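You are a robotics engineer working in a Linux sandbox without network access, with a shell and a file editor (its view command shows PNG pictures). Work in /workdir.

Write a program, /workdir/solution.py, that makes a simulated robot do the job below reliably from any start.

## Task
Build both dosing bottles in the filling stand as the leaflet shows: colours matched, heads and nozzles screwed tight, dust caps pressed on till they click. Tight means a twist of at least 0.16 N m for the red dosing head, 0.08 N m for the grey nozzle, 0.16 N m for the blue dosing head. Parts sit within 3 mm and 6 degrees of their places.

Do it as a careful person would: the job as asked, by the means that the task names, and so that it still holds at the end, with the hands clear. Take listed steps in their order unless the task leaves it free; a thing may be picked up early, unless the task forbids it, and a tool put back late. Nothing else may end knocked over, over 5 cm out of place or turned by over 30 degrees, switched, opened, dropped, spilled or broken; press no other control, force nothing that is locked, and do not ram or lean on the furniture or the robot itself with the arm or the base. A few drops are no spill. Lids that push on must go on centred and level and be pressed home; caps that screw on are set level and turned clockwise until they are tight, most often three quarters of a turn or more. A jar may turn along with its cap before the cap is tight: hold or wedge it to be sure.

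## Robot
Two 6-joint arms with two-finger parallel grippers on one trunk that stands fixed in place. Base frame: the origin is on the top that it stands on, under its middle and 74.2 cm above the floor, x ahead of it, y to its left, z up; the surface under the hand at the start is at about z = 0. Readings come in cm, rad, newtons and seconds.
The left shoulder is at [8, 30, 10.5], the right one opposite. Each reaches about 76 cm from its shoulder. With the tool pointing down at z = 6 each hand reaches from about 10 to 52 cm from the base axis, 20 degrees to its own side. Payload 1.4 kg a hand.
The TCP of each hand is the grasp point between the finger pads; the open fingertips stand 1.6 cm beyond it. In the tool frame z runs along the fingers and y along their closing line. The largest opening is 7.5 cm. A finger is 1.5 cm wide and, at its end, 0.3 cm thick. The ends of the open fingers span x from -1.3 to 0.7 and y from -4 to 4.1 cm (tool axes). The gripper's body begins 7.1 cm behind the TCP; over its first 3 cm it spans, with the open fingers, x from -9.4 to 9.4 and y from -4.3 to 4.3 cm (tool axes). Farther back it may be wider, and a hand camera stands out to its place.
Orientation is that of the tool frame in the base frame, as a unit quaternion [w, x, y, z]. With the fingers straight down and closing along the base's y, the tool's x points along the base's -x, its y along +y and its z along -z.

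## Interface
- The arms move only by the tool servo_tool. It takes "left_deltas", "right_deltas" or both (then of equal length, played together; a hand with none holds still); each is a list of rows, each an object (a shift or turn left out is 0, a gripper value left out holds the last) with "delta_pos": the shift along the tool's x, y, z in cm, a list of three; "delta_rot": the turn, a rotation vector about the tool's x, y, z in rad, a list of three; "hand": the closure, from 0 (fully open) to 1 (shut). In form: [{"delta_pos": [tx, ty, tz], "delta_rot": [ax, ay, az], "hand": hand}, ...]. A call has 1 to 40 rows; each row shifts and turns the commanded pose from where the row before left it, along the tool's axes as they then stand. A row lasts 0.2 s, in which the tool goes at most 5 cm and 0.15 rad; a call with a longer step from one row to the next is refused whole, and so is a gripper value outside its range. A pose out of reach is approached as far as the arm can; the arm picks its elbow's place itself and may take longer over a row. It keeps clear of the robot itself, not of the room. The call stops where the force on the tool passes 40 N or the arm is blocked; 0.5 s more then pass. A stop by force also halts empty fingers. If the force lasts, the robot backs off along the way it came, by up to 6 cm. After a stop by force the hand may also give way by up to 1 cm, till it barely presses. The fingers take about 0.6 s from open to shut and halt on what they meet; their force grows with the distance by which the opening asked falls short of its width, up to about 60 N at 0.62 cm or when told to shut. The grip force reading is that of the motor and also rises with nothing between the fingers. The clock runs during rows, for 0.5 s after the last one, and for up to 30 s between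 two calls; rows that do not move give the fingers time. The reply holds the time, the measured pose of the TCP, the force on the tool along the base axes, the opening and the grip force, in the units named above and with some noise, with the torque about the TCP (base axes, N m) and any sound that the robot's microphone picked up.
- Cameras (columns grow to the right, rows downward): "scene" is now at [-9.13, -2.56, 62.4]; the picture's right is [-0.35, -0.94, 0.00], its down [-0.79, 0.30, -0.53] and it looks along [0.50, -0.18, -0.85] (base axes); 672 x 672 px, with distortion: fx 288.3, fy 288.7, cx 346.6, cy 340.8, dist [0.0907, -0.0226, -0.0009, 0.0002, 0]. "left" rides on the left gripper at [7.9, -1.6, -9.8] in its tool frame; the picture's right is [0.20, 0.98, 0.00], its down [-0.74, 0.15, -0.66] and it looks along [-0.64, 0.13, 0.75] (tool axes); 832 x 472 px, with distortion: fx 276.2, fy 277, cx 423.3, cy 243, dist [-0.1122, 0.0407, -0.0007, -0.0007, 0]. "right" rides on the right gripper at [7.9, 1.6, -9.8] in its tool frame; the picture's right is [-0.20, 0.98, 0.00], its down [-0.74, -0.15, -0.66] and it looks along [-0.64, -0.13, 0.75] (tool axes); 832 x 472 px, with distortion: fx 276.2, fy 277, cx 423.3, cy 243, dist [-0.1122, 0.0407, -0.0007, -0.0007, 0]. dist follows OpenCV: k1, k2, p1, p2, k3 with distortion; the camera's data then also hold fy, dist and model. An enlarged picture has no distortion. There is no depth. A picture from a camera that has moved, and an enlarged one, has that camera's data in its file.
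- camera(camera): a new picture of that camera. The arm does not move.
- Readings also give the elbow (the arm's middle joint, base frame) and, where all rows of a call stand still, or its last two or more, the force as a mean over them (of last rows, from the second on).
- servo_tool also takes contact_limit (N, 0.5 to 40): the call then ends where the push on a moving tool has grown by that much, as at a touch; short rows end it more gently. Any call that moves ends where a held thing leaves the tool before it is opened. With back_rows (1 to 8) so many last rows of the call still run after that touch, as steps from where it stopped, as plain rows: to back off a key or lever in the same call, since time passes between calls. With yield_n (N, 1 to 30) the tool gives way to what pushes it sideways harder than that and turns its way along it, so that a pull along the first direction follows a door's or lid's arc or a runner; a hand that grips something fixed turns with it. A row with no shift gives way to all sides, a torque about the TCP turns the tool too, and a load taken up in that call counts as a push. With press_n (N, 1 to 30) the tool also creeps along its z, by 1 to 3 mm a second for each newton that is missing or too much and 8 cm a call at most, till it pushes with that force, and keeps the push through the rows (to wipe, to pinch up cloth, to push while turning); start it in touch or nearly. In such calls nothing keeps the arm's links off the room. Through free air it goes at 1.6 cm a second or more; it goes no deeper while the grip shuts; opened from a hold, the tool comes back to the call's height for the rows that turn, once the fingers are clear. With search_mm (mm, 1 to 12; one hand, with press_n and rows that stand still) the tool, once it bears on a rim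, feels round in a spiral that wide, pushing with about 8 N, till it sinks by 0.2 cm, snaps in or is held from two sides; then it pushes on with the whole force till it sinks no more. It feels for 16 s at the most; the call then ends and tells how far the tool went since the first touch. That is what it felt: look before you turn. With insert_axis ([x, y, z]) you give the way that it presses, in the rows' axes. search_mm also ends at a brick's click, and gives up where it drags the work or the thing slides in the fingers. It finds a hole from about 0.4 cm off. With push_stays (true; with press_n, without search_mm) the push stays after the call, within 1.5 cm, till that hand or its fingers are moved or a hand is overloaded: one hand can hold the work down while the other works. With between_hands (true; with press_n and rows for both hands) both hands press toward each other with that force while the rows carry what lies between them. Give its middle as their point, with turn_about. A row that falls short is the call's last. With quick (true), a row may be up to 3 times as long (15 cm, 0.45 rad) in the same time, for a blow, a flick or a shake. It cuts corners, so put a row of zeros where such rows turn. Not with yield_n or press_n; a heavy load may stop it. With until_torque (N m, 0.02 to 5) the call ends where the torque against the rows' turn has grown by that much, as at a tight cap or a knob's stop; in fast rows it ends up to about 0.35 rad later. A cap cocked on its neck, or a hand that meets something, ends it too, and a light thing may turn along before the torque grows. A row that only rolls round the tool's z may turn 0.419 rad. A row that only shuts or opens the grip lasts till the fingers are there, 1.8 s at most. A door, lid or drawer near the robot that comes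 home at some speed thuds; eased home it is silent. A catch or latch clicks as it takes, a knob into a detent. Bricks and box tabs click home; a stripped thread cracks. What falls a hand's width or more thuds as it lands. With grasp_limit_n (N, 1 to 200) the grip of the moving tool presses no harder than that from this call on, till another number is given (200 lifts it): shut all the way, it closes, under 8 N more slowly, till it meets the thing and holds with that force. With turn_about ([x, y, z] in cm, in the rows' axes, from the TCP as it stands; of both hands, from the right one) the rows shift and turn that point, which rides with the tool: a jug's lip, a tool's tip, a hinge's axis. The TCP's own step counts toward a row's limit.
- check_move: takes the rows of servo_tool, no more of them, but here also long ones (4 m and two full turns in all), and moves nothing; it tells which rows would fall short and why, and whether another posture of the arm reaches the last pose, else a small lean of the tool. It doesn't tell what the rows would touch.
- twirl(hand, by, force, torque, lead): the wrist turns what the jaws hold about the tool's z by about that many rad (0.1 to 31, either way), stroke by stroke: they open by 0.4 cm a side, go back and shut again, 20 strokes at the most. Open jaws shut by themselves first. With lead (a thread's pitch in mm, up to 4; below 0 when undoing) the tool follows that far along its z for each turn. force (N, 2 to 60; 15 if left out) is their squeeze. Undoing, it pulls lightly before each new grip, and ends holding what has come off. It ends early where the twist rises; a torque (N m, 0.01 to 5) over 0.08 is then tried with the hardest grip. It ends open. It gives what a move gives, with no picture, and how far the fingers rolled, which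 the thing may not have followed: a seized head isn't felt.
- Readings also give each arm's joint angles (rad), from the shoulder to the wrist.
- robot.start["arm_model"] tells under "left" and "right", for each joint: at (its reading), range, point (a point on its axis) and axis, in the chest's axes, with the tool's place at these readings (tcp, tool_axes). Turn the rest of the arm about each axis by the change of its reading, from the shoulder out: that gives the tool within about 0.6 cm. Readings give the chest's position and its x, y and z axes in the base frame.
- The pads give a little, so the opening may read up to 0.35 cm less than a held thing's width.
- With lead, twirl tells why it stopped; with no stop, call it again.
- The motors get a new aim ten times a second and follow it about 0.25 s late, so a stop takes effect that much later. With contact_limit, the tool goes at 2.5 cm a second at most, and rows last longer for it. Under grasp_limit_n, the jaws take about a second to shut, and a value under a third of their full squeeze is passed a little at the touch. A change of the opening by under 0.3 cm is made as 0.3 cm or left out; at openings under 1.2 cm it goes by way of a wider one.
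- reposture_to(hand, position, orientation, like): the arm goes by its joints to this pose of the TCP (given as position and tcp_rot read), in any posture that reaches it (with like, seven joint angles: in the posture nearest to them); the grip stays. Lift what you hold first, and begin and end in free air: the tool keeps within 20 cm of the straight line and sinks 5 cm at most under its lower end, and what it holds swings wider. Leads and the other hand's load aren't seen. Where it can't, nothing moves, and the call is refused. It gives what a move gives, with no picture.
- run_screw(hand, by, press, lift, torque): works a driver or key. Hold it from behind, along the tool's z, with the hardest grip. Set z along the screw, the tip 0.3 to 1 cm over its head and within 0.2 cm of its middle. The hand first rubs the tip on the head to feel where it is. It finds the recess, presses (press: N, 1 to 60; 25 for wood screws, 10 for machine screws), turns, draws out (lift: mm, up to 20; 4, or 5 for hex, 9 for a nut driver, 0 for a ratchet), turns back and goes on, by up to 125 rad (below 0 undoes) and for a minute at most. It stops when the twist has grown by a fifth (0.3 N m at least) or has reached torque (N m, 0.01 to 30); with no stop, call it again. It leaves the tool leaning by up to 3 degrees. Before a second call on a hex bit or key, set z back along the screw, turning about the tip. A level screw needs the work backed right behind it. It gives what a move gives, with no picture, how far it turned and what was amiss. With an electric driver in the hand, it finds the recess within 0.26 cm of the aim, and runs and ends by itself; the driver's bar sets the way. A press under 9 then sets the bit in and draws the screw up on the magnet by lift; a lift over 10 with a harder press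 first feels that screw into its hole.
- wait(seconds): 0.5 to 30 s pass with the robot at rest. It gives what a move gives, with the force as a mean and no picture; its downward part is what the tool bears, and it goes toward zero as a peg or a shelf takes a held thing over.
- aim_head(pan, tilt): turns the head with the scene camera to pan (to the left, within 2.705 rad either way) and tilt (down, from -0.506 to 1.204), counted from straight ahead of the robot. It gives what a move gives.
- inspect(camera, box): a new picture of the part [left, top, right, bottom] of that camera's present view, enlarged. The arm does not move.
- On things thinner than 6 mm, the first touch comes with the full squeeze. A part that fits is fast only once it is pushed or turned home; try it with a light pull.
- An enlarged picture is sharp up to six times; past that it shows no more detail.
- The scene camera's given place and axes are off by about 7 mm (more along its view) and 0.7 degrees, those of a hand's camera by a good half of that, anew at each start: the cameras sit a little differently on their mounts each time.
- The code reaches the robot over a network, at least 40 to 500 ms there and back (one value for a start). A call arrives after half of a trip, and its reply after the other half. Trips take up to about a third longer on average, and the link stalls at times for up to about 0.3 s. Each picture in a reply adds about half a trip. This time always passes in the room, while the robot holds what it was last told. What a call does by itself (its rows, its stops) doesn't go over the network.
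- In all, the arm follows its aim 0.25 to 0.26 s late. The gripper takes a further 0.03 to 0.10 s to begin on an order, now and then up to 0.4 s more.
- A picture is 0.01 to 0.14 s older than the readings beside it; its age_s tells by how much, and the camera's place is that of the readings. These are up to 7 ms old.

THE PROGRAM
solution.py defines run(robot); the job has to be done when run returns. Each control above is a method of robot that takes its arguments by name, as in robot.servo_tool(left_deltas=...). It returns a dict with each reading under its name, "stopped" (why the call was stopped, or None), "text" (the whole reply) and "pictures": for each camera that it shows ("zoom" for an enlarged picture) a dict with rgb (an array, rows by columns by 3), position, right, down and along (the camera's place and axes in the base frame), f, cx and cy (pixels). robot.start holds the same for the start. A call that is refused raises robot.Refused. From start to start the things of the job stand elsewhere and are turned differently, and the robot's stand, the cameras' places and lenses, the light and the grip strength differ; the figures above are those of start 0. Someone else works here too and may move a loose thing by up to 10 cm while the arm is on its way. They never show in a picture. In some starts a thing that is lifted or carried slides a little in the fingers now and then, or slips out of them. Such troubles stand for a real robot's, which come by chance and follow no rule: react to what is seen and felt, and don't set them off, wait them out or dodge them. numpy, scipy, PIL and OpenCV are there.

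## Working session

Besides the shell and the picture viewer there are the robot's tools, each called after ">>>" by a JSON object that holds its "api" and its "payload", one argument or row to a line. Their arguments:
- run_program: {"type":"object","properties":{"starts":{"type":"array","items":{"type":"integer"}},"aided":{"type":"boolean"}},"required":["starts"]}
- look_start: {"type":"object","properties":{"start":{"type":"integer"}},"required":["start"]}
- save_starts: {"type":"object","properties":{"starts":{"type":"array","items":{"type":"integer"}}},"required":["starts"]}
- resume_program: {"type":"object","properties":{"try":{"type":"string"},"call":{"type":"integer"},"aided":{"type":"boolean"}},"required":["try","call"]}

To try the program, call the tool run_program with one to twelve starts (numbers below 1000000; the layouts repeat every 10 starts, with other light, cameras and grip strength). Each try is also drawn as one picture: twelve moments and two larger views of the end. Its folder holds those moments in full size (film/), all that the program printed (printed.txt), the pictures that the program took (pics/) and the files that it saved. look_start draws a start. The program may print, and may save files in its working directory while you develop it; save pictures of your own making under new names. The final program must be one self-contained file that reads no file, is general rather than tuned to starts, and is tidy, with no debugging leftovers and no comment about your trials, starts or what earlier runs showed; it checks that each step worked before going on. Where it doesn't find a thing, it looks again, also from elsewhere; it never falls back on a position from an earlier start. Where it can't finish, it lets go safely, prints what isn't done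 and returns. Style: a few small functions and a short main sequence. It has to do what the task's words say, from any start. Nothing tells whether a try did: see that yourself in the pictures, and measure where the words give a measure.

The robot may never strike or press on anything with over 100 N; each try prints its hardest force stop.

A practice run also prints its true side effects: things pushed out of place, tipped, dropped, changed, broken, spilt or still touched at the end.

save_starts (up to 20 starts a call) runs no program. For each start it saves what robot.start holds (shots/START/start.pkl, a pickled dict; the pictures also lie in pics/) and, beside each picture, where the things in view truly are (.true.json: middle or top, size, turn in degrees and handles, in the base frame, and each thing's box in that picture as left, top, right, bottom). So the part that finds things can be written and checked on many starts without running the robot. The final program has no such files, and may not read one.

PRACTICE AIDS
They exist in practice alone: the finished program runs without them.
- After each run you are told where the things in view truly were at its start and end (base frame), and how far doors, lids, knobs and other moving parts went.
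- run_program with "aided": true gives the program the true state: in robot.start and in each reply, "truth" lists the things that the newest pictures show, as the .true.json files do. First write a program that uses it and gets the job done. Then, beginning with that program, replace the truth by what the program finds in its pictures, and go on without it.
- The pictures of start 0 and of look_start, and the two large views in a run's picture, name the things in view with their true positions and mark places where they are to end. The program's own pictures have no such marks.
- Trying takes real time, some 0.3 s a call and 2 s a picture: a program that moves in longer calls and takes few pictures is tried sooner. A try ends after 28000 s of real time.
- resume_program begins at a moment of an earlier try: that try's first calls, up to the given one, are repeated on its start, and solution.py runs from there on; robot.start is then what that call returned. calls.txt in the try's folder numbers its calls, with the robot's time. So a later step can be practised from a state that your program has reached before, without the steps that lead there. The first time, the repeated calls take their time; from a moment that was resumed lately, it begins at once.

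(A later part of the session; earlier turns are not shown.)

```bash
cd /workdir && ls -la src tmp runs | head -120 && wc -l src/*.py
```

```text
runs:
total 172
drwxr-xr-x 43 agent agent 4096 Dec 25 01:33 .
drwxr-xr-x 10 agent agent 4096 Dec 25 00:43 ..
drwxr-xr-x  4 agent agent 4096 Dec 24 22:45 002_start0
drwxr-xr-x  4 agent agent 4096 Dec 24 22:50 003_start3
drwxr-xr-x  4 agent agent 4096 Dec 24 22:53 004_start3
drwxr-xr-x  4 agent agent 4096 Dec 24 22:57 005_start1
drwxr-xr-x  4 agent agent 4096 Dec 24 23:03 006_start13
drwxr-xr-x  4 agent agent 4096 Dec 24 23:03 006_start3
drwxr-xr-x  4 agent agent 4096 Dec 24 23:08 007_start3
drwxr-xr-x  4 agent agent 4096 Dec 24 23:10 008_start3
drwxr-xr-x  4 agent agent 4096 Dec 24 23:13 009_start3
drwxr-xr-x  4 agent agent 4096 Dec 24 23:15 010_start3
drwxr-xr-x  4 agent agent 4096 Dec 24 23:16 011_start3
drwxr-xr-x  4 agent agent 4096 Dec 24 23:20 012_start3
drwxr-xr-x  4 agent agent 4096 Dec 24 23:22 013_start3
drwxr-xr-x  4 agent agent 4096 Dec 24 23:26 014_start3
drwxr-xr-x  4 agent agent 4096 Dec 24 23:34 015_start3
drwxr-xr-x  4 agent agent 4096 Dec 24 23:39 016_start3
drwxr-xr-x  4 agent agent 4096 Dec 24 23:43 017_start3
drwxr-xr-x  4 agent agent 4096 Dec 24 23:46 018_start3
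drwxr-xr-x  4 agent agent 4096 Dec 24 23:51 019_start3
drwxr-xr-x  4 agent agent 4096 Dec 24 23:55 020_start3
drwxr-xr-x  4 agent agent 4096 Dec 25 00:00 021_start3
drwxr-xr-x  4 agent agent 4096 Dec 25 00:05 022_start3
drwxr-xr-x  4 agent agent 4096 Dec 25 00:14 023_start3
drwxr-xr-x  4 agent agent 4096 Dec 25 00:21 024_start3
drwxr-xr-x  4 agent agent 4096 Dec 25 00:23 025_start3
drwxr-xr-x  4 agent agent 4096 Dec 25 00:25 026_start3
drwxr-xr-x  4 agent agent 4096 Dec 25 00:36 027_start1
drwxr-xr-x  4 agent agent 4096 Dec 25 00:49 028_start3
drwxr-xr-x  4 agent agent 4096 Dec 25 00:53 029_start20
drwxr-xr-x  4 agent agent 4096 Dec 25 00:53 029_start21
drwxr-xr-x  4 agent agent 4096 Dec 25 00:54 029_start22
drwxr-xr-x  4 agent agent 4096 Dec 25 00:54 029_start23
drwxr-xr-x  4 agent agent 4096 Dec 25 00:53 029_start24
drwxr-xr-x  4 agent agent 4096 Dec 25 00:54 029_start25
drwxr-xr-x  4 agent agent 4096 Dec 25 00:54 029_start28
drwxr-xr-x  4 agent agent 4096 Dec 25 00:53 029_start29
drwxr-xr-x  4 agent agent 4096 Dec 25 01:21 030_start23
drwxr-xr-x  4 agent agent 4096 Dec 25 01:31 031_start22
drwxr-xr-x  4 agent agent 4096 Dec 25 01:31 031_start23
drwxr-xr-x  4 agent agent 4096 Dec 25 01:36 032_start1
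drwxr-xr-x  4 agent agent 4096 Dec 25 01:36 032_start21

src:
total 100
drwxr-xr-x  2 agent agent  4096 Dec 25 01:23 .
drwxr-xr-x 10 agent agent  4096 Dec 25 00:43 ..
-rw-r--r--  1 agent agent  5592 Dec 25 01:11 debug.py
-rwxr-xr-x  1 agent agent   185 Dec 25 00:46 mk.sh
-rw-r--r--  1 agent agent  2643 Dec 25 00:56 off.py
-rw-r--r--  1 agent agent  3904 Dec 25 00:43 p1_geometry.py
-rw-r--r--  1 agent agent  8333 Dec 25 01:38 p2_shapes.py
-rw-r--r--  1 agent agent 12141 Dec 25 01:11 p3_vision.py
-rw-r--r--  1 agent agent 14081 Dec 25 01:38 p4_arm.py
-rw-r--r--  1 agent agent  8468 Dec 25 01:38 p5_bench.py
-rw-r--r--  1 agent agent  9040 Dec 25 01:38 p6_job.py
-rw-r--r--  1 agent agent  1925 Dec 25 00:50 t1.py
-rw-r--r--  1 agent agent   771 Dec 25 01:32 t2.py

tmp:
total 9364
drwxr-xr-x  2 agent agent    4096 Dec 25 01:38 .
drwxr-xr-x 10 agent agent    4096 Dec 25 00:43 ..
-rw-r--r--  1 agent agent 1353474 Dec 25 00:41 a.png
-rw-r--r--  1 agent agent 2139038 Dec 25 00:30 b.png
-rw-r--r--  1 agent agent    3866 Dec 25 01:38 ba.py
-rw-r--r--  1 agent agent    2880 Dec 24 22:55 ba1.pkl
-rw-r--r--  1 agent agent    1961 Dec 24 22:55 ba1.py
-rw-r--r--  1 agent agent     918 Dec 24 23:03 ba2.py
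-rw-r--r--  1 agent agent   59689 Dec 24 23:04 ba3.pkl
-rw-r--r--  1 agent agent     877 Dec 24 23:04 ba3.py
-rw-r--r--  1 agent agent   25929 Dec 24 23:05 ba4.pkl
-rw-r--r--  1 agent agent    1407 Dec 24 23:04 ba4.py
-rw-r--r--  1 agent agent   72506 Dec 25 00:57 cal029.pkl
-rw-r--r--  1 agent agent  133068 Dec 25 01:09 det029.pkl
-rw-r--r--  1 agent agent    2798 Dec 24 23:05 em.py
-rw-r--r--  1 agent agent    1062 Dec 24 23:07 em2.py
-rw-r--r--  1 agent agent    2418 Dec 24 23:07 fing.py
-rw-r--r--  1 agent agent    2097 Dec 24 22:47 kin.py
-rw-r--r--  1 agent agent     663 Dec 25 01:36 lag.py
-rw-r--r--  1 agent agent 2844274 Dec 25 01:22 m.png
-rw-r--r--  1 agent agent     761 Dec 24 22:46 mont.py
-rw-r--r--  1 agent agent  441021 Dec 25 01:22 o0.png
-rw-r--r--  1 agent agent  473052 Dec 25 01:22 o1.png
-rw-r--r--  1 agent agent  480338 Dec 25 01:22 o2.png
-rw-r--r--  1 agent agent  473003 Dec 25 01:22 o3.png
-rw-r--r--  1 agent agent  476170 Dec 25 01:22 o4.png
-rw-r--r--  1 agent agent  488915 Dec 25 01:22 o5.png
-rw-r--r--  1 agent agent     643 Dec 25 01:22 sh.py
-rwxr-xr-x  1 agent agent     227 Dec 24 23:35 show.sh
-rw-r--r--  1 agent agent    1544 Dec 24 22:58 t.py
-rw-r--r--  1 agent agent     341 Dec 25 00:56 v1.py
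-rw-r--r--  1 agent agent     882 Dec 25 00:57 v2.py
-rw-r--r--  1 agent agent     784 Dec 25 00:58 v3.py
-rw-r--r--  1 agent agent     527 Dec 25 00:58 v4.py
-rw-r--r--  1 agent agent    1283 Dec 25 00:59 v5.py
-rw-r--r--  1 agent agent    1583 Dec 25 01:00 v6.py
-rw-r--r--  1 agent agent     989 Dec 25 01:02 v7.py
   86 src/debug.py
   35 src/off.py
  114 src/p1_geometry.py
  158 src/p2_shapes.py
  213 src/p3_vision.py
  269 src/p4_arm.py
  178 src/p5_bench.py
  207 src/p6_job.py
   29 src/t1.py
    9 src/t2.py
 1298 total
```

```bash
cd /workdir && cat src/p1_geometry.py src/p2_shapes.py
```

```text
"""Builds both dosing bottles in the filling stand.

Things are found by fitting their outlines to the edges in the hand cameras' pictures. The same fits
calibrate the arms, whose readings are some degrees off. Lengths are in cm, angles in rad, forces in N;
a pose is a 4 x 4 matrix.
"""
from collections import namedtuple
from functools import lru_cache
from itertools import product

import cv2
import numpy as np
from numpy.linalg import inv, norm
from scipy.linalg import block_diag
from scipy.spatial.transform import Rotation


class Trouble(Exception):
    """A step did not work out."""


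# ---------------------------------------------------------------- geometry

X, Y, Z = np.eye(3)


def shift(offset):
    pose = np.eye(4)
    pose[:3, 3] = offset
    return pose


def turn(vector):
    pose = np.eye(4)
    pose[:3, :3] = cv2.Rodrigues(np.array(vector, float))[0]
    return pose


def twist(six):
    """The pose made of a shift and a rotation vector."""
    return shift(six[:3]) @ turn(six[3:])


def untwist(pose):
    return np.r_[pose[:3, 3], Rotation.from_matrix(pose[:3, :3]).as_rotvec()]


def apply(pose, points):
    return points @ pose[:3, :3].T + pose[:3, 3]


def unit(vectors):
    return vectors / (norm(vectors, axis=-1, keepdims=True) + 1e-12)


def aligning(a, b):
    """The shortest turn that takes direction a to direction b."""
    return turn(unit(np.cross(a, b)) * np.arctan2(norm(np.cross(a, b)), a @ b))


def line(start, end, step):
    """Poses on the straight way from start to end, about `step` apart."""
    way, swing = end[:3, 3] - start[:3, 3], untwist(inv(start) @ end)[3:]
    count = int(max(norm(way) / step, norm(swing) / 0.1)) + 1
    return [shift(way * k / count) @ start @ turn(swing * k / count) for k in range(1, count + 1)]


def jacobian(pose_of, values):
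    """How a pose shifts and turns, along the outer axes, with each of the values that it depends on."""
    here = pose_of(values)
    columns = []
    for step in 1e-5 * np.eye(len(values)):
        there = pose_of(values + step)
        spin = there[:3, :3] @ here[:3, :3].T
        columns.append(np.r_[there[:3, 3] - here[:3, 3], spin[2, 1], spin[0, 2], spin[1, 0]])
    return np.array(columns).T / 1e-5


# ---------------------------------------------------------------- kinematics of one arm

SHOULDER = np.array([2.0, 0, 10.5])
UPPER_ARM = np.array([0, 0, 26.405])
FOREARM = np.array([24.5, 0, 6.005])
WRIST = 7.41
TCP = np.array([4.39, 0, 16.63])
LOW = np.array([-2.583, -1.536, 0.035, -1.536, -1.536, -2.059])
HIGH = np.array([2.583, 2.059, 3.054, 1.536, 1.536, 2.059])
DOWN = turn(np.pi * Y)


def forward(q):
    """The tool's pose over the arm's foot at joint angles q."""
    pose = turn(q[0] * Z) @ shift(SHOULDER) @ turn(q[1] * Y) @ shift(UPPER_ARM)
    pose = pose @ turn((q[2] - np.pi / 2) * Y) @ shift(FOREARM) @ turn((q[3] - np.pi / 2) * Y)
    return pose @ shift(-WRIST * Z) @ turn(-q[4] * X) @ turn(-q[5] * Z) @ DOWN @ shift(TCP)


def inverse(pose):
    """The joint angles for a pose over the arm's foot; not numbers where it is too far."""
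    centre = pose @ shift(-TCP)
    swing = np.arctan2(centre[1, 3], centre[0, 3])
    centre = turn(-swing * Z) @ centre
    pitch, tip = np.arctan2(-centre[0, 2], -centre[2, 2]), -np.arcsin(centre[1, 2])
    reach = centre[:3, 3] + WRIST * np.array([np.sin(pitch), 0, np.cos(pitch)]) - SHOULDER
    a, b, c = norm(UPPER_ARM), norm(FOREARM), norm(reach)
    if c >= a + b:
        return np.full(6, np.nan)
    shoulder = np.arctan2(reach[0], reach[2]) - np.arccos((a * a + c * c - b * b) / (2 * a * c))
    elbow = np.pi - np.arccos((a * a + b * b - c * c) / (2 * a * b)) + np.arctan2(FOREARM[2], FOREARM[0])
    rest = inv(turn(pitch * Y) @ turn(-tip * X)) @ centre @ DOWN
    roll = -np.arctan2(rest[1, 0], rest[0, 0])
    return np.array([swing, shoulder, elbow, pitch - shoulder - elbow + np.pi, tip, roll])


# ---------------------------------------------------------------- shapes
# A shape gives the edges that it may show to an eye (points and directions), spots of known colour,
# and how deep a point lies inside it.

# Cross-sections: radius, height, 1 at a visible rim, and the colour from there to the next row.
SECTIONS = {
    "nothing": [(0, 0, 0, None)],
    "bottle": [(0, 0, 0, None), (1.85, 0, 0, None), (1.99, 0.1, 1, None), (1.99, 4.7, 1, "own"),
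               (1.99, 6.0, 1, None), (1.99, 6.3, 0, "brown"), (1.71, 6.95, 0, "brown"),
               (1.16, 7.65, 0, "brown"), (1.16, 9.2, 1, None), (0.85, 9.2, 1, None), (0.85, 7, 0, None),
               (0, 7, 0, None)],
    "guide": [(0.26, 0, 0, None), (0.82, 0, 1, "green"), (0.82, 1.0, 0, None), (1.2, 1.0, 1, None),
              (1.2, 1.3, 1, "green"), (0.68, 1.3, 1, "green"), (0.68, 2.1, 1, None), (0.6, 2.2, 1, "green"),
              (0.4, 2.2, 1, None), (0.26, 2.0, 1, None)],
    "pin": [(0, 0, 0, None), (0.12, 0, 0, None), (0.24, 0.2, 1, None), (0.24, 2.6, 0, None),
            (0.55, 2.6, 1, "steel"), (0.55, 3.45, 1, "steel"), (0.45, 3.6, 1, "steel"), (0.24, 3.6, 1, "steel"),
            (0.24, 5.0, 1, None), (0.12, 5.2, 1, None), (0, 5.2, 0, None)],
    "holder": [(0.32, 0, 0, None), (0.78, 0, 1, None), (0.78, 1.6, 1, None), (0.32, 1.6, 1, None)],
    "head": [(1.3, 0, 0, None), (1.79, 0, 1, "own"), (1.79, 1.75, 1, None), (1.7, 2.05, 1, "white"),
             (1.39, 2.05, 0, None), (1.39, 2.8, 1, None), (1.26, 2.8, 0, "white"), (1.26, 3.9, 1, "white"),
             (0.7, 3.9, 0, "white"), (0.7, 5.4, 1, None), (0.3, 5.4, 1, None), (0.3, 2.2, 0, None),
             (1.3, 1.6, 0, None)],
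    "collar": [(1.43, 0, 1, None), (2.0, 0, 1, "black"), (2.0, 0.8, 1, "black"), (1.43, 0.8, 1, "black")],
    "nozzle": [(0.75, 0, 0, None), (1.14, 0, 1, "grey"), (1.14, 1.1, 1, "grey"), (0.4, 2.6, 1, None),
               (0.13, 2.6, 1, None), (0.13, 1.3, 0, None), (0.75, 1.3, 0, None)],
    "cap": [(1.4, 0, 0, None), (1.6, 0, 1, "own"), (1.6, 4.0, 1, None), (1.4, 4.2, 1, "own"),
            (0, 4.2, 0, None), (0, 4.05, 0, None), (1.4, 3.9, 0, None)],
}


def circle(radius, height, gap):
    angles = np.linspace(0, 2 * np.pi, int(2 * np.pi * radius / gap) + 8, endpoint=False)
    outward = np.c_[np.cos(angles), np.sin(angles), 0 * angles]
    return np.c_[radius * outward + height * Z, np.cross(Z, outward)]


def stroke(start, end, gap):
    start, end = np.array(start, float), np.array(end, float)
    count = max(int(norm(end - start) / gap), 1)
    points = start + (end - start) * (np.arange(count)[:, None] + 0.5) / count
    return np.c_[points, np.tile(unit(end - start), (count, 1))]


class Lathe:
    """Round pieces on one axis, each given by its kind and the height of its foot."""
    CELL = 0.02

    def __init__(self, colour, *pieces):
        self.colour, self.pieces, self.sides = colour, pieces, []
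        grid = np.zeros((1000, 150), np.uint8)
        for kind, foot in pieces:
            rows = [(r, z + foot, rim, colour if paint == "own" else paint) for r, z, rim, paint in SECTIONS[kind]]
            self.sides += [row + after[:2] for row, after in zip(rows, rows[1:] + rows[:1])]
            corners = (np.array([row[:2] for row in rows]) + [0, 1]) / self.CELL
            cv2.fillPoly(grid, [np.round(corners).astype(np.int32)], 1)
        inside, outside = (cv2.distanceTransform(g, cv2.DIST_L2, 3) for g in (grid, 1 - grid))
        self.field = (inside - outside - grid) * self.CELL
        self.radius, self.height = np.max([side[:2] for side in self.sides], axis=0)

    def edges(self, eye, gap=0.1):
        found = [circle(r, z, gap) for r, z, rim, *_ in self.sides if rim]
        for r, z, _, _, r2, z2 in self.sides:
            graze = (r + (r2 - r) / (z2 - z) * (eye[2] - z)) / norm(eye[:2]) if z2 > z and r else 1
            if abs(graze) < 1:
                for angle in np.arctan2(eye[1], eye[0]) + np.arccos(graze) * np.array([1, -1]):
                    outward = np.cos(angle) * X + np.sin(angle) * Y
                    found.append(stroke(r * outward + z * Z, r2 * outward + z2 * Z, gap))
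        return np.vstack(found)

    def spots(self, eye):
        around = circle(1, 0, 2)[:, :3]
        return [((r + r2) / 2 * outward + (z + z2) / 2 * Z, paint)
                for (r, z, _, paint, r2, z2), outward in product(self.sides, around)
                if paint and unit((z2 - z) * outward + (r - r2) * Z) @ unit(eye) > 0.4]

    def depth(self, points):
        row = np.clip((points[..., 2] + 1) / self.CELL + 0.5, 0, 999).astype(int)
        column = np.minimum(np.hypot(points[..., 0], points[..., 1]) / self.CELL + 0.5, 149).astype(int)
        return self.field[row, column]


lathe = lru_cache(None)(Lathe)


class Stand:
    """The filling stand: a block with two round pockets and a colour mark before each."""
    LENGTH, WIDTH, TOP, FLOOR, BORE = 9.96, 3.57, 2.8, 0.8, 2.06
    POCKETS = {"red": -5.58, "blue": 5.58}
    MARK, MARK_ROWS, MARK_HEIGHTS = 1.8, (-2.45, -3.35), (0.74, 2.21)

    def edges(self, eye, gap=0.1):
        x, y, z, gap = self.LENGTH, self.WIDTH, self.TOP, 2 * gap
        found = [stroke((0.8 - x, s * y, z), (x - 0.8, s * y, z), gap) for s in (1, -1)]
        found += [stroke((s * x, 0.8 - y, z), (s * x, y - 0.8, z), gap) for s in (1, -1)]
        for middle in self.POCKETS.values():
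            found += [circle(self.BORE, h, gap) + [middle, 0, 0, 0, 0, 0] for h in (z, self.FLOOR)]
            ends = middle - self.MARK, middle + self.MARK
            for rows in ([(row, z) for row in self.MARK_ROWS], [(-y, h) for h in self.MARK_HEIGHTS]):
                found += [stroke((ends[0], *row), (ends[1], *row), gap) for row in rows]
                found += [stroke((end, *rows[0]), (end, *rows[1]), gap) for end in ends]
        return np.vstack(found)

    def spots(self, _eye):
        return [(np.array([middle + x, np.mean(self.MARK_ROWS), self.TOP]), colour)
                for colour, middle in self.POCKETS.items() for x in (0, -1.2, 1.2)]

    def depth(self, points):
        x, y, z = np.moveaxis(points, -1, 0)
        pocket = np.maximum(np.hypot(abs(x) - self.POCKETS["blue"], y) - self.BORE, self.FLOOR - z)
        return np.minimum.reduce([self.LENGTH - abs(x), self.WIDTH - abs(y), self.TOP - z, pocket])


class Fingers:
    """Both fingers in the tool's frame; y counts from a pad's face outward."""
    OUTER = np.array([(0.5, 0.28, 1.5), (0.49, 0.755, -1.2), (0.55, 2.41, -5.3)])
    BACK = np.array([(0.45, 0, 1.56), (-0.62, 0, 1.55), (-1.89, 0, 0.13), (-2.9, 0, -1.46)])

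    def __init__(self, opening):
        self.half = opening / 2

    def edges(self, eye, gap=0.1):
        outer = np.vstack([self.OUTER[:2], self.OUTER[1:].mean(axis=0)])
        ridges = [(ridge + self.half * Y) * [1, side, 1] for ridge in (outer, self.BACK) for side in (1, -1)]
        return np.vstack([stroke(a, b, gap)[1:-1] for ridge in ridges for a, b in zip(ridge, ridge[1:])])

    def depth(self, points):
        x, y, z = np.moveaxis(points, -1, 0)
        y = abs(y) - self.half
        back = np.interp(z, self.BACK[:0:-1, 2], self.BACK[:0:-1, 0]) + np.minimum(z + 1.46, 0)
        thickness = np.interp(z, self.OUTER[::-1, 2], self.OUTER[::-1, 1])
        taper = np.clip((x - back) / (0.5 - back + 1e-6), 0, 1) ** 0.5
        finger = np.minimum.reduce([y, thickness * taper - y, 0.5 - x, x - back, 1.56 - z])
        return np.maximum(finger, np.minimum(-7 - z, 1.2 - x))


class Thing:
    """A shape with its pose (in the hand's frame when held) and how far that may be off, along its own axes."""

    def __init__(self, shape, pose, spread=(0,) * 6, held=False, pivot=0):
        self.shape, self.pose, self.spread, self.held, self.pivot = shape, pose, spread, held, pivot

    @property
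    def place(self):
        return self.pose[:3, 3]


RAY = np.r_[np.arange(0.04, 1, 0.04), np.arange(1, 16, 0.12)]


def in_sight(shape, points, eye, others=()):
    """Which points the eye sees past their shape and other shapes, given with the pose into their frames."""
    rays = points[:, None] + unit(eye - points)[:, None] * RAY[:, None]
    clear = shape.depth(rays).max(axis=1) < 0.02
    for other, into in others:
        clear[clear] = other.depth(apply(into, rays[clear])).max(axis=1, initial=-1) < -0.07
    return clear
```

```bash
cd /workdir && cat src/p3_vision.py
```

```text
# ---------------------------------------------------------------- pictures

# Colours as the logarithms of red over green, blue over green, and brightness: their means and spreads.
COLOURS = {
    "red": ((1.2, -0.15, 4.1), (0.4, 0.25, 0.7)), "blue": ((-0.33, 0.57, 4.4), (0.25, 0.25, 0.7)),
    "green": ((-0.48, -0.42, 4.5), (0.2, 0.17, 0.7)), "brown": ((0.35, -0.18, 4.0), (0.25, 0.2, 0.6)),
    "white": ((0.04, -0.06, 5.2), (0.15, 0.15, 0.4)), "grey": ((0.04, -0.05, 4.2), (0.15, 0.18, 0.4)),
    "black": ((0.04, -0.04, 3.7), (0.15, 0.18, 0.45)), "steel": ((0.07, -0.1, 4.75), (0.2, 0.25, 0.6)),
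}


class Picture:
    """A camera picture with the lookups that finding and fitting need."""

    def __init__(self, data):
        self.focal = np.array([data["f"], data.get("fy", data["f"])])
        self.centre = np.array([data["cx"], data["cy"]])
        self.lens = data.get("dist", np.zeros(5))
        self.image = cv2.GaussianBlur(data["rgb"].astype(np.float32), (0, 0), 0.8)
        self.size = np.array(self.image.shape[1::-1])
        red, green, blue = np.moveaxis(np.log(self.image + 10), -1, 0)
        self.tones = np.dstack([red - green, blue - green, (red + green + blue) / 3])
        soft = cv2.GaussianBlur(np.log(self.image + 25), (0, 0), 1.0)
        gx, gy = cv2.Sobel(soft, -1, 1, 0) / 8, cv2.Sobel(soft, -1, 0, 1) / 8
        xx, xy, yy = (gx * gx).sum(2), (gx * gy).sum(2), (gy * gy).sum(2)
        strength = np.sqrt(xx + yy) + 1e-6
        self.grain = np.dstack([xx - yy, 2 * xy]) / (strength * (strength + 0.025))[..., None]

    def project(self, points):
        flat = np.clip(points[..., :2] / np.maximum(points[..., 2:], 0.1), -3, 3)
        k1, k2, p1, p2, k3 = self.lens
        square = (flat ** 2).sum(-1, keepdims=True)
        skew = np.array([p2, p1])
        scale = 1 + square * (k1 + square * (k2 + square * k3)) + 2 * (flat @ skew)[..., None]
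        return self.centre + self.focal * (flat * scale + square * skew)

    def outline(self, points, directions):
        """Pixels of edge points, and the directions across the edge there."""
        pixels = self.project(points)
        along = unit(self.project(points + 0.01 * directions) - pixels)
        return pixels, along[..., ::-1] * [-1, 1]

    def shows(self, pixels):
        return ((pixels > 4) & (pixels < self.size - 5)).all(-1)

    def lookup(self, layer, pixels):
        spot = np.clip(pixels + 0.5, 0, self.size - 1).astype(int)
        return layer[spot[..., 1], spot[..., 0]]

    def edge_score(self, pixels, across):
        """From -1 to 1: how well the picture's edges at these pixels run the expected way."""
        wanted = np.stack([across[..., 0] ** 2 - across[..., 1] ** 2, 2 * across.prod(-1)], -1)
        return (self.lookup(self.grain, pixels) * wanted).sum(-1) * self.shows(pixels)

    def colour_score(self, pixels, colours):
        mean, spread = np.moveaxis([COLOURS[colour] for colour in colours], 1, 0)
        return np.exp(-0.5 * (((self.lookup(self.tones, pixels) - mean) / spread) ** 2).sum(-1)) * self.shows(pixels)

    def nearest_edges(self, pixels, across, window):
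        """How far across each pixel the likeliest edge lies, and how clear it is."""
        steps = np.arange(-window - 2, window + 3)
        cuts = 0
        for aside in (-2, 0, 2):
            at = (pixels + aside * across[:, ::-1] * [1, -1])[:, None] + steps[:, None] * across[:, None]
            cuts = cuts + cv2.remap(self.image, at.astype(np.float32), None, cv2.INTER_LINEAR) / 3
        slope = norm(cuts[:, 2:] - cuts[:, :-2], axis=2) / 2
        inner, rows = slope[:, 1:-1], np.arange(len(pixels))
        contrast = inner / (cuts[:, 2:-2].mean(2) + 25) * ((inner >= slope[:, :-2]) & (inner >= slope[:, 2:]))
        best = (contrast / (contrast + 0.04) * np.exp(-1.4 * (steps[2:-2] / window) ** 2)).argmax(1)
        before, peak, after = (slope[rows, best + k] for k in range(3))
        offset = best - window + np.clip(0.5 * (before - after) / (before - 2 * peak + after - 1e-9), -0.5, 0.5)
        return offset, np.clip((contrast[rows, best] - 0.008) / (contrast[rows, best] + 0.02), 0, 1)


def pattern_scores(picture, camera, shape, lie, cells, steepness):
    """How well a shape, turned by `lie` relative to the line of sight, would match at each of the cells."""
    eye = lie[:3, :3].T @ (30 * (np.cos(steepness) * X + np.sin(steepness) * Z))
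    edges = shape.edges(eye, 0.25)
    edges = edges[in_sight(shape, edges[:, :3], eye)]
    edges = edges[np.linspace(0, len(edges) - 1, 60).astype(int)]
    spots, colours = map(np.array, zip(*shape.spots(eye)))
    seen = in_sight(shape, spots, eye)
    spots, colours = spots[seen], colours[seen]
    toward = unit((camera[:3, 3] - cells) * [1, 1, 0])
    axes = camera[:3, :3].T @ np.stack([toward, np.cross(Z, toward), 0 * toward + Z], -1) @ lie[:3, :3]
    origins = (apply(inv(camera), cells + lie[2, 3] * Z))[:, None]
    hits = picture.colour_score(picture.project(origins + spots @ axes.mT), colours)
    scores = np.min([hits[:, colours == colour].mean(1) for colour in set(colours)], axis=0)
    likely = scores > 0.25
    outline = picture.outline(origins[likely] + edges[:, :3] @ axes[likely].mT, edges[:, 3:] @ axes[likely].mT)
    scores[likely] = np.sqrt(scores[likely]) * picture.edge_score(*outline).mean(1)
    return scores * likely


ANY_YAW = [turn(angle * Z) for angle in np.arange(0, 2 * np.pi, 0.09)]


def search(picture, camera, shape, centre, reach, lies=(np.eye(4),), step=0.2):
    """The likeliest poses of a shape that rests within reach of a centre, with their scores, best first."""
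    offsets = np.mgrid[-reach:reach:step, -reach:reach:step, 0:1].reshape(3, -1).T
    cells = centre + offsets[norm(offsets, axis=1) < reach]
    sight = unit(camera[:3, 3] - cells)
    usable = picture.shows(picture.project(apply(inv(camera), cells))) & (sight[:, 2] > 0.5)
    cells, sight = cells[usable], sight[usable]
    bands = np.minimum(np.round(np.arcsin(sight[:, 2]) / 0.28), 4) * 0.28
    scores = np.zeros((len(lies), len(cells)))
    for (k, lie), band in product(enumerate(lies), np.unique(bands)):
        scores[k, bands == band] = pattern_scores(picture, camera, shape, lie, cells[bands == band], band)
    found = []
    while len(found) < 3 and scores.max(initial=0) > 0.1:
        k, at = np.unravel_index(scores.argmax(), scores.shape)
        facing = turn(np.arctan2(sight[at, 1], sight[at, 0]) * Z)
        found.append((scores[k, at], shift(cells[at]) @ facing @ lies[k]))
        scores[:, norm(cells - cells[at], axis=1) < 3] = 0
    return found


class Fit:
    """Finds the arm's errors and the things' poses that best explain pictures from one standpoint."""

    def __init__(self, arm, things, wide, *zooms):
        self.arm, self.things = arm, things
        self.start = np.r_[arm.error, np.zeros(6 * len(things))]
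        self.doubt = block_diag(arm.doubt, *[np.diag(np.square(t.spread) + 1e-8) for t in things])
        self.state, self.left = self.start, self.doubt
        self.slopes = [jacobian(lambda state: self.in_camera(k, state), self.state) for k in range(len(things))]
        self.trace()
        for k, slack in product(range(len(things)), (2, 0.7)):
            self.slide(wide, k, slack)
        self.trace()
        for window in (5, 4, 3, 2):
            self.refine([(wide, window)])
        for window in (7, 5, 4, 3, 3) if zooms else ():
            self.refine([(wide, 2)] + [(zoom, window) for zoom in zooms])

    def change(self, k, state=None):
        return (self.state if state is None else state)[len(self.arm.error):][6 * k:6 * k + 6]

    def pose(self, k, state):
        thing = self.things[k]
        return thing.pose @ shift(thing.pivot * Z) @ twist(self.change(k, state)) @ shift(-thing.pivot * Z)

    def in_camera(self, k, state):
        if self.things[k].held:
            return inv(self.arm.mount @ twist(state[MOUNT])) @ shift(state[FINGERS]) @ self.pose(k, state)
        return inv(self.arm.camera(state)) @ self.pose(k, state)

    def trace(self):
        """Works out which edges of each thing the camera can see."""
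        poses = [self.in_camera(k, self.state) for k in range(len(self.things))]
        self.edges = []
        for thing, pose in zip(self.things, poses):
            others = [(t.shape, inv(p) @ pose) for t, p in zip(self.things, poses) if t is not thing]
            edges = thing.shape.edges(inv(pose)[:3, 3])
            self.edges.append(edges[in_sight(thing.shape, edges[:, :3], inv(pose)[:3, 3], others)])

    def outline(self, picture, k):
        """A thing's edge pixels, the directions across them, their motion with the state, and their scale."""
        pose = self.in_camera(k, self.state)
        points = apply(pose, self.edges[k][:, :3])
        pixels, across = picture.outline(points, self.edges[k][:, 3:] @ pose[:3, :3].T)
        shown = picture.shows(pixels)
        points, pixels = points[shown], pixels[shown]
        per_cm = np.stack([picture.project(points + 1e-3 * axis) - pixels for axis in (X, Y, Z)], -1) / 1e-3
        motion = np.concatenate([per_cm, np.cross((points - pose[:3, 3])[:, None], per_cm)], -1) @ self.slopes[k]
        return pixels, across[shown], motion, picture.focal[0] / norm(pose[:3, 3])

    def slide(self, picture, k, slack):
        """Tries a thing's outline all over the four main ways in which it is in doubt, and keeps the best."""
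        pixels, across, motion, _ = self.outline(picture, k)
        if len(pixels) < 20:
            return
        pixels, across, motion = (values[::len(pixels) // 90 + 1] for values in (pixels, across, motion))
        root = np.linalg.cholesky(self.left)
        _, sizes, modes = np.linalg.svd(np.vstack(motion @ root), full_matrices=False)
        sizes, modes = sizes[:4] / np.sqrt(len(pixels)), root @ modes[:4].T
        steps = max(1.8, (np.maximum(sizes, 1).prod() / 200) ** 0.25) / sizes
        tries = np.stack(np.meshgrid(*[np.arange(-(3.5 // s), 3.5 // s + 1) * s for s in steps]), -1).reshape(-1, 4)
        tries = tries[norm(tries, axis=1) < 3.5]
        scores = np.concatenate([picture.edge_score(pixels + np.tensordot(some, motion @ modes, (1, 2)), across).mean(1)
                                 for some in np.array_split(tries, len(tries) // 4000 + 1)])
        self.state = self.state + modes @ tries[np.argmax(scores - 0.008 * (tries ** 2).sum(1))]
        self.left = self.left - modes * (1 - np.minimum(slack * steps, 1) ** 2) @ modes.T

    def refine(self, views):
        """Pulls all outlines onto the nearest edges, and notes which share of each outline lies on one."""
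        rows, self.matches = [], np.zeros(len(self.things))
        for (picture, window), k in product(views, range(len(self.things))):
            pixels, across, motion, scale = self.outline(picture, k)
            if len(pixels) >= 20:
                offsets, clarity = picture.nearest_edges(pixels, across, window)
                noise = np.hypot(0.4, 0.012 * scale)
                self.matches[k] = np.mean((abs(offsets) < 1.5 * noise) * np.minimum(3 * clarity, 1))
                weights = clarity ** 2 / noise ** 2 * min(1, 60 / len(pixels))
                rows.append(np.c_[offsets, weights, 0 * offsets + window / 4, (across[..., None] * motion).sum(1)])
        if not rows:
            return
        rows, prior, step = np.vstack(rows), inv(self.doubt), 0 * self.state
        (offsets, weights, tolerance), slopes = rows.T[:3], rows[:, 3:]
        for _ in range(4):
            weighted = slopes.T * weights / (1 + ((offsets - slopes @ step) / tolerance) ** 2)
            self.left = inv(prior + weighted @ slopes)
            step = self.left @ (weighted @ offsets + prior @ (self.start - self.state))
        self.state = self.state + step

    def accept(self):
        """Takes the result over into the arm's calibration and the things."""
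        count = len(self.arm.error)
        self.arm.error, self.arm.doubt = self.state[:count], self.left[:count, :count]
        for thing, pose in [(thing, self.pose(k, self.state)) for k, thing in enumerate(self.things)]:
            thing.pose = pose
```

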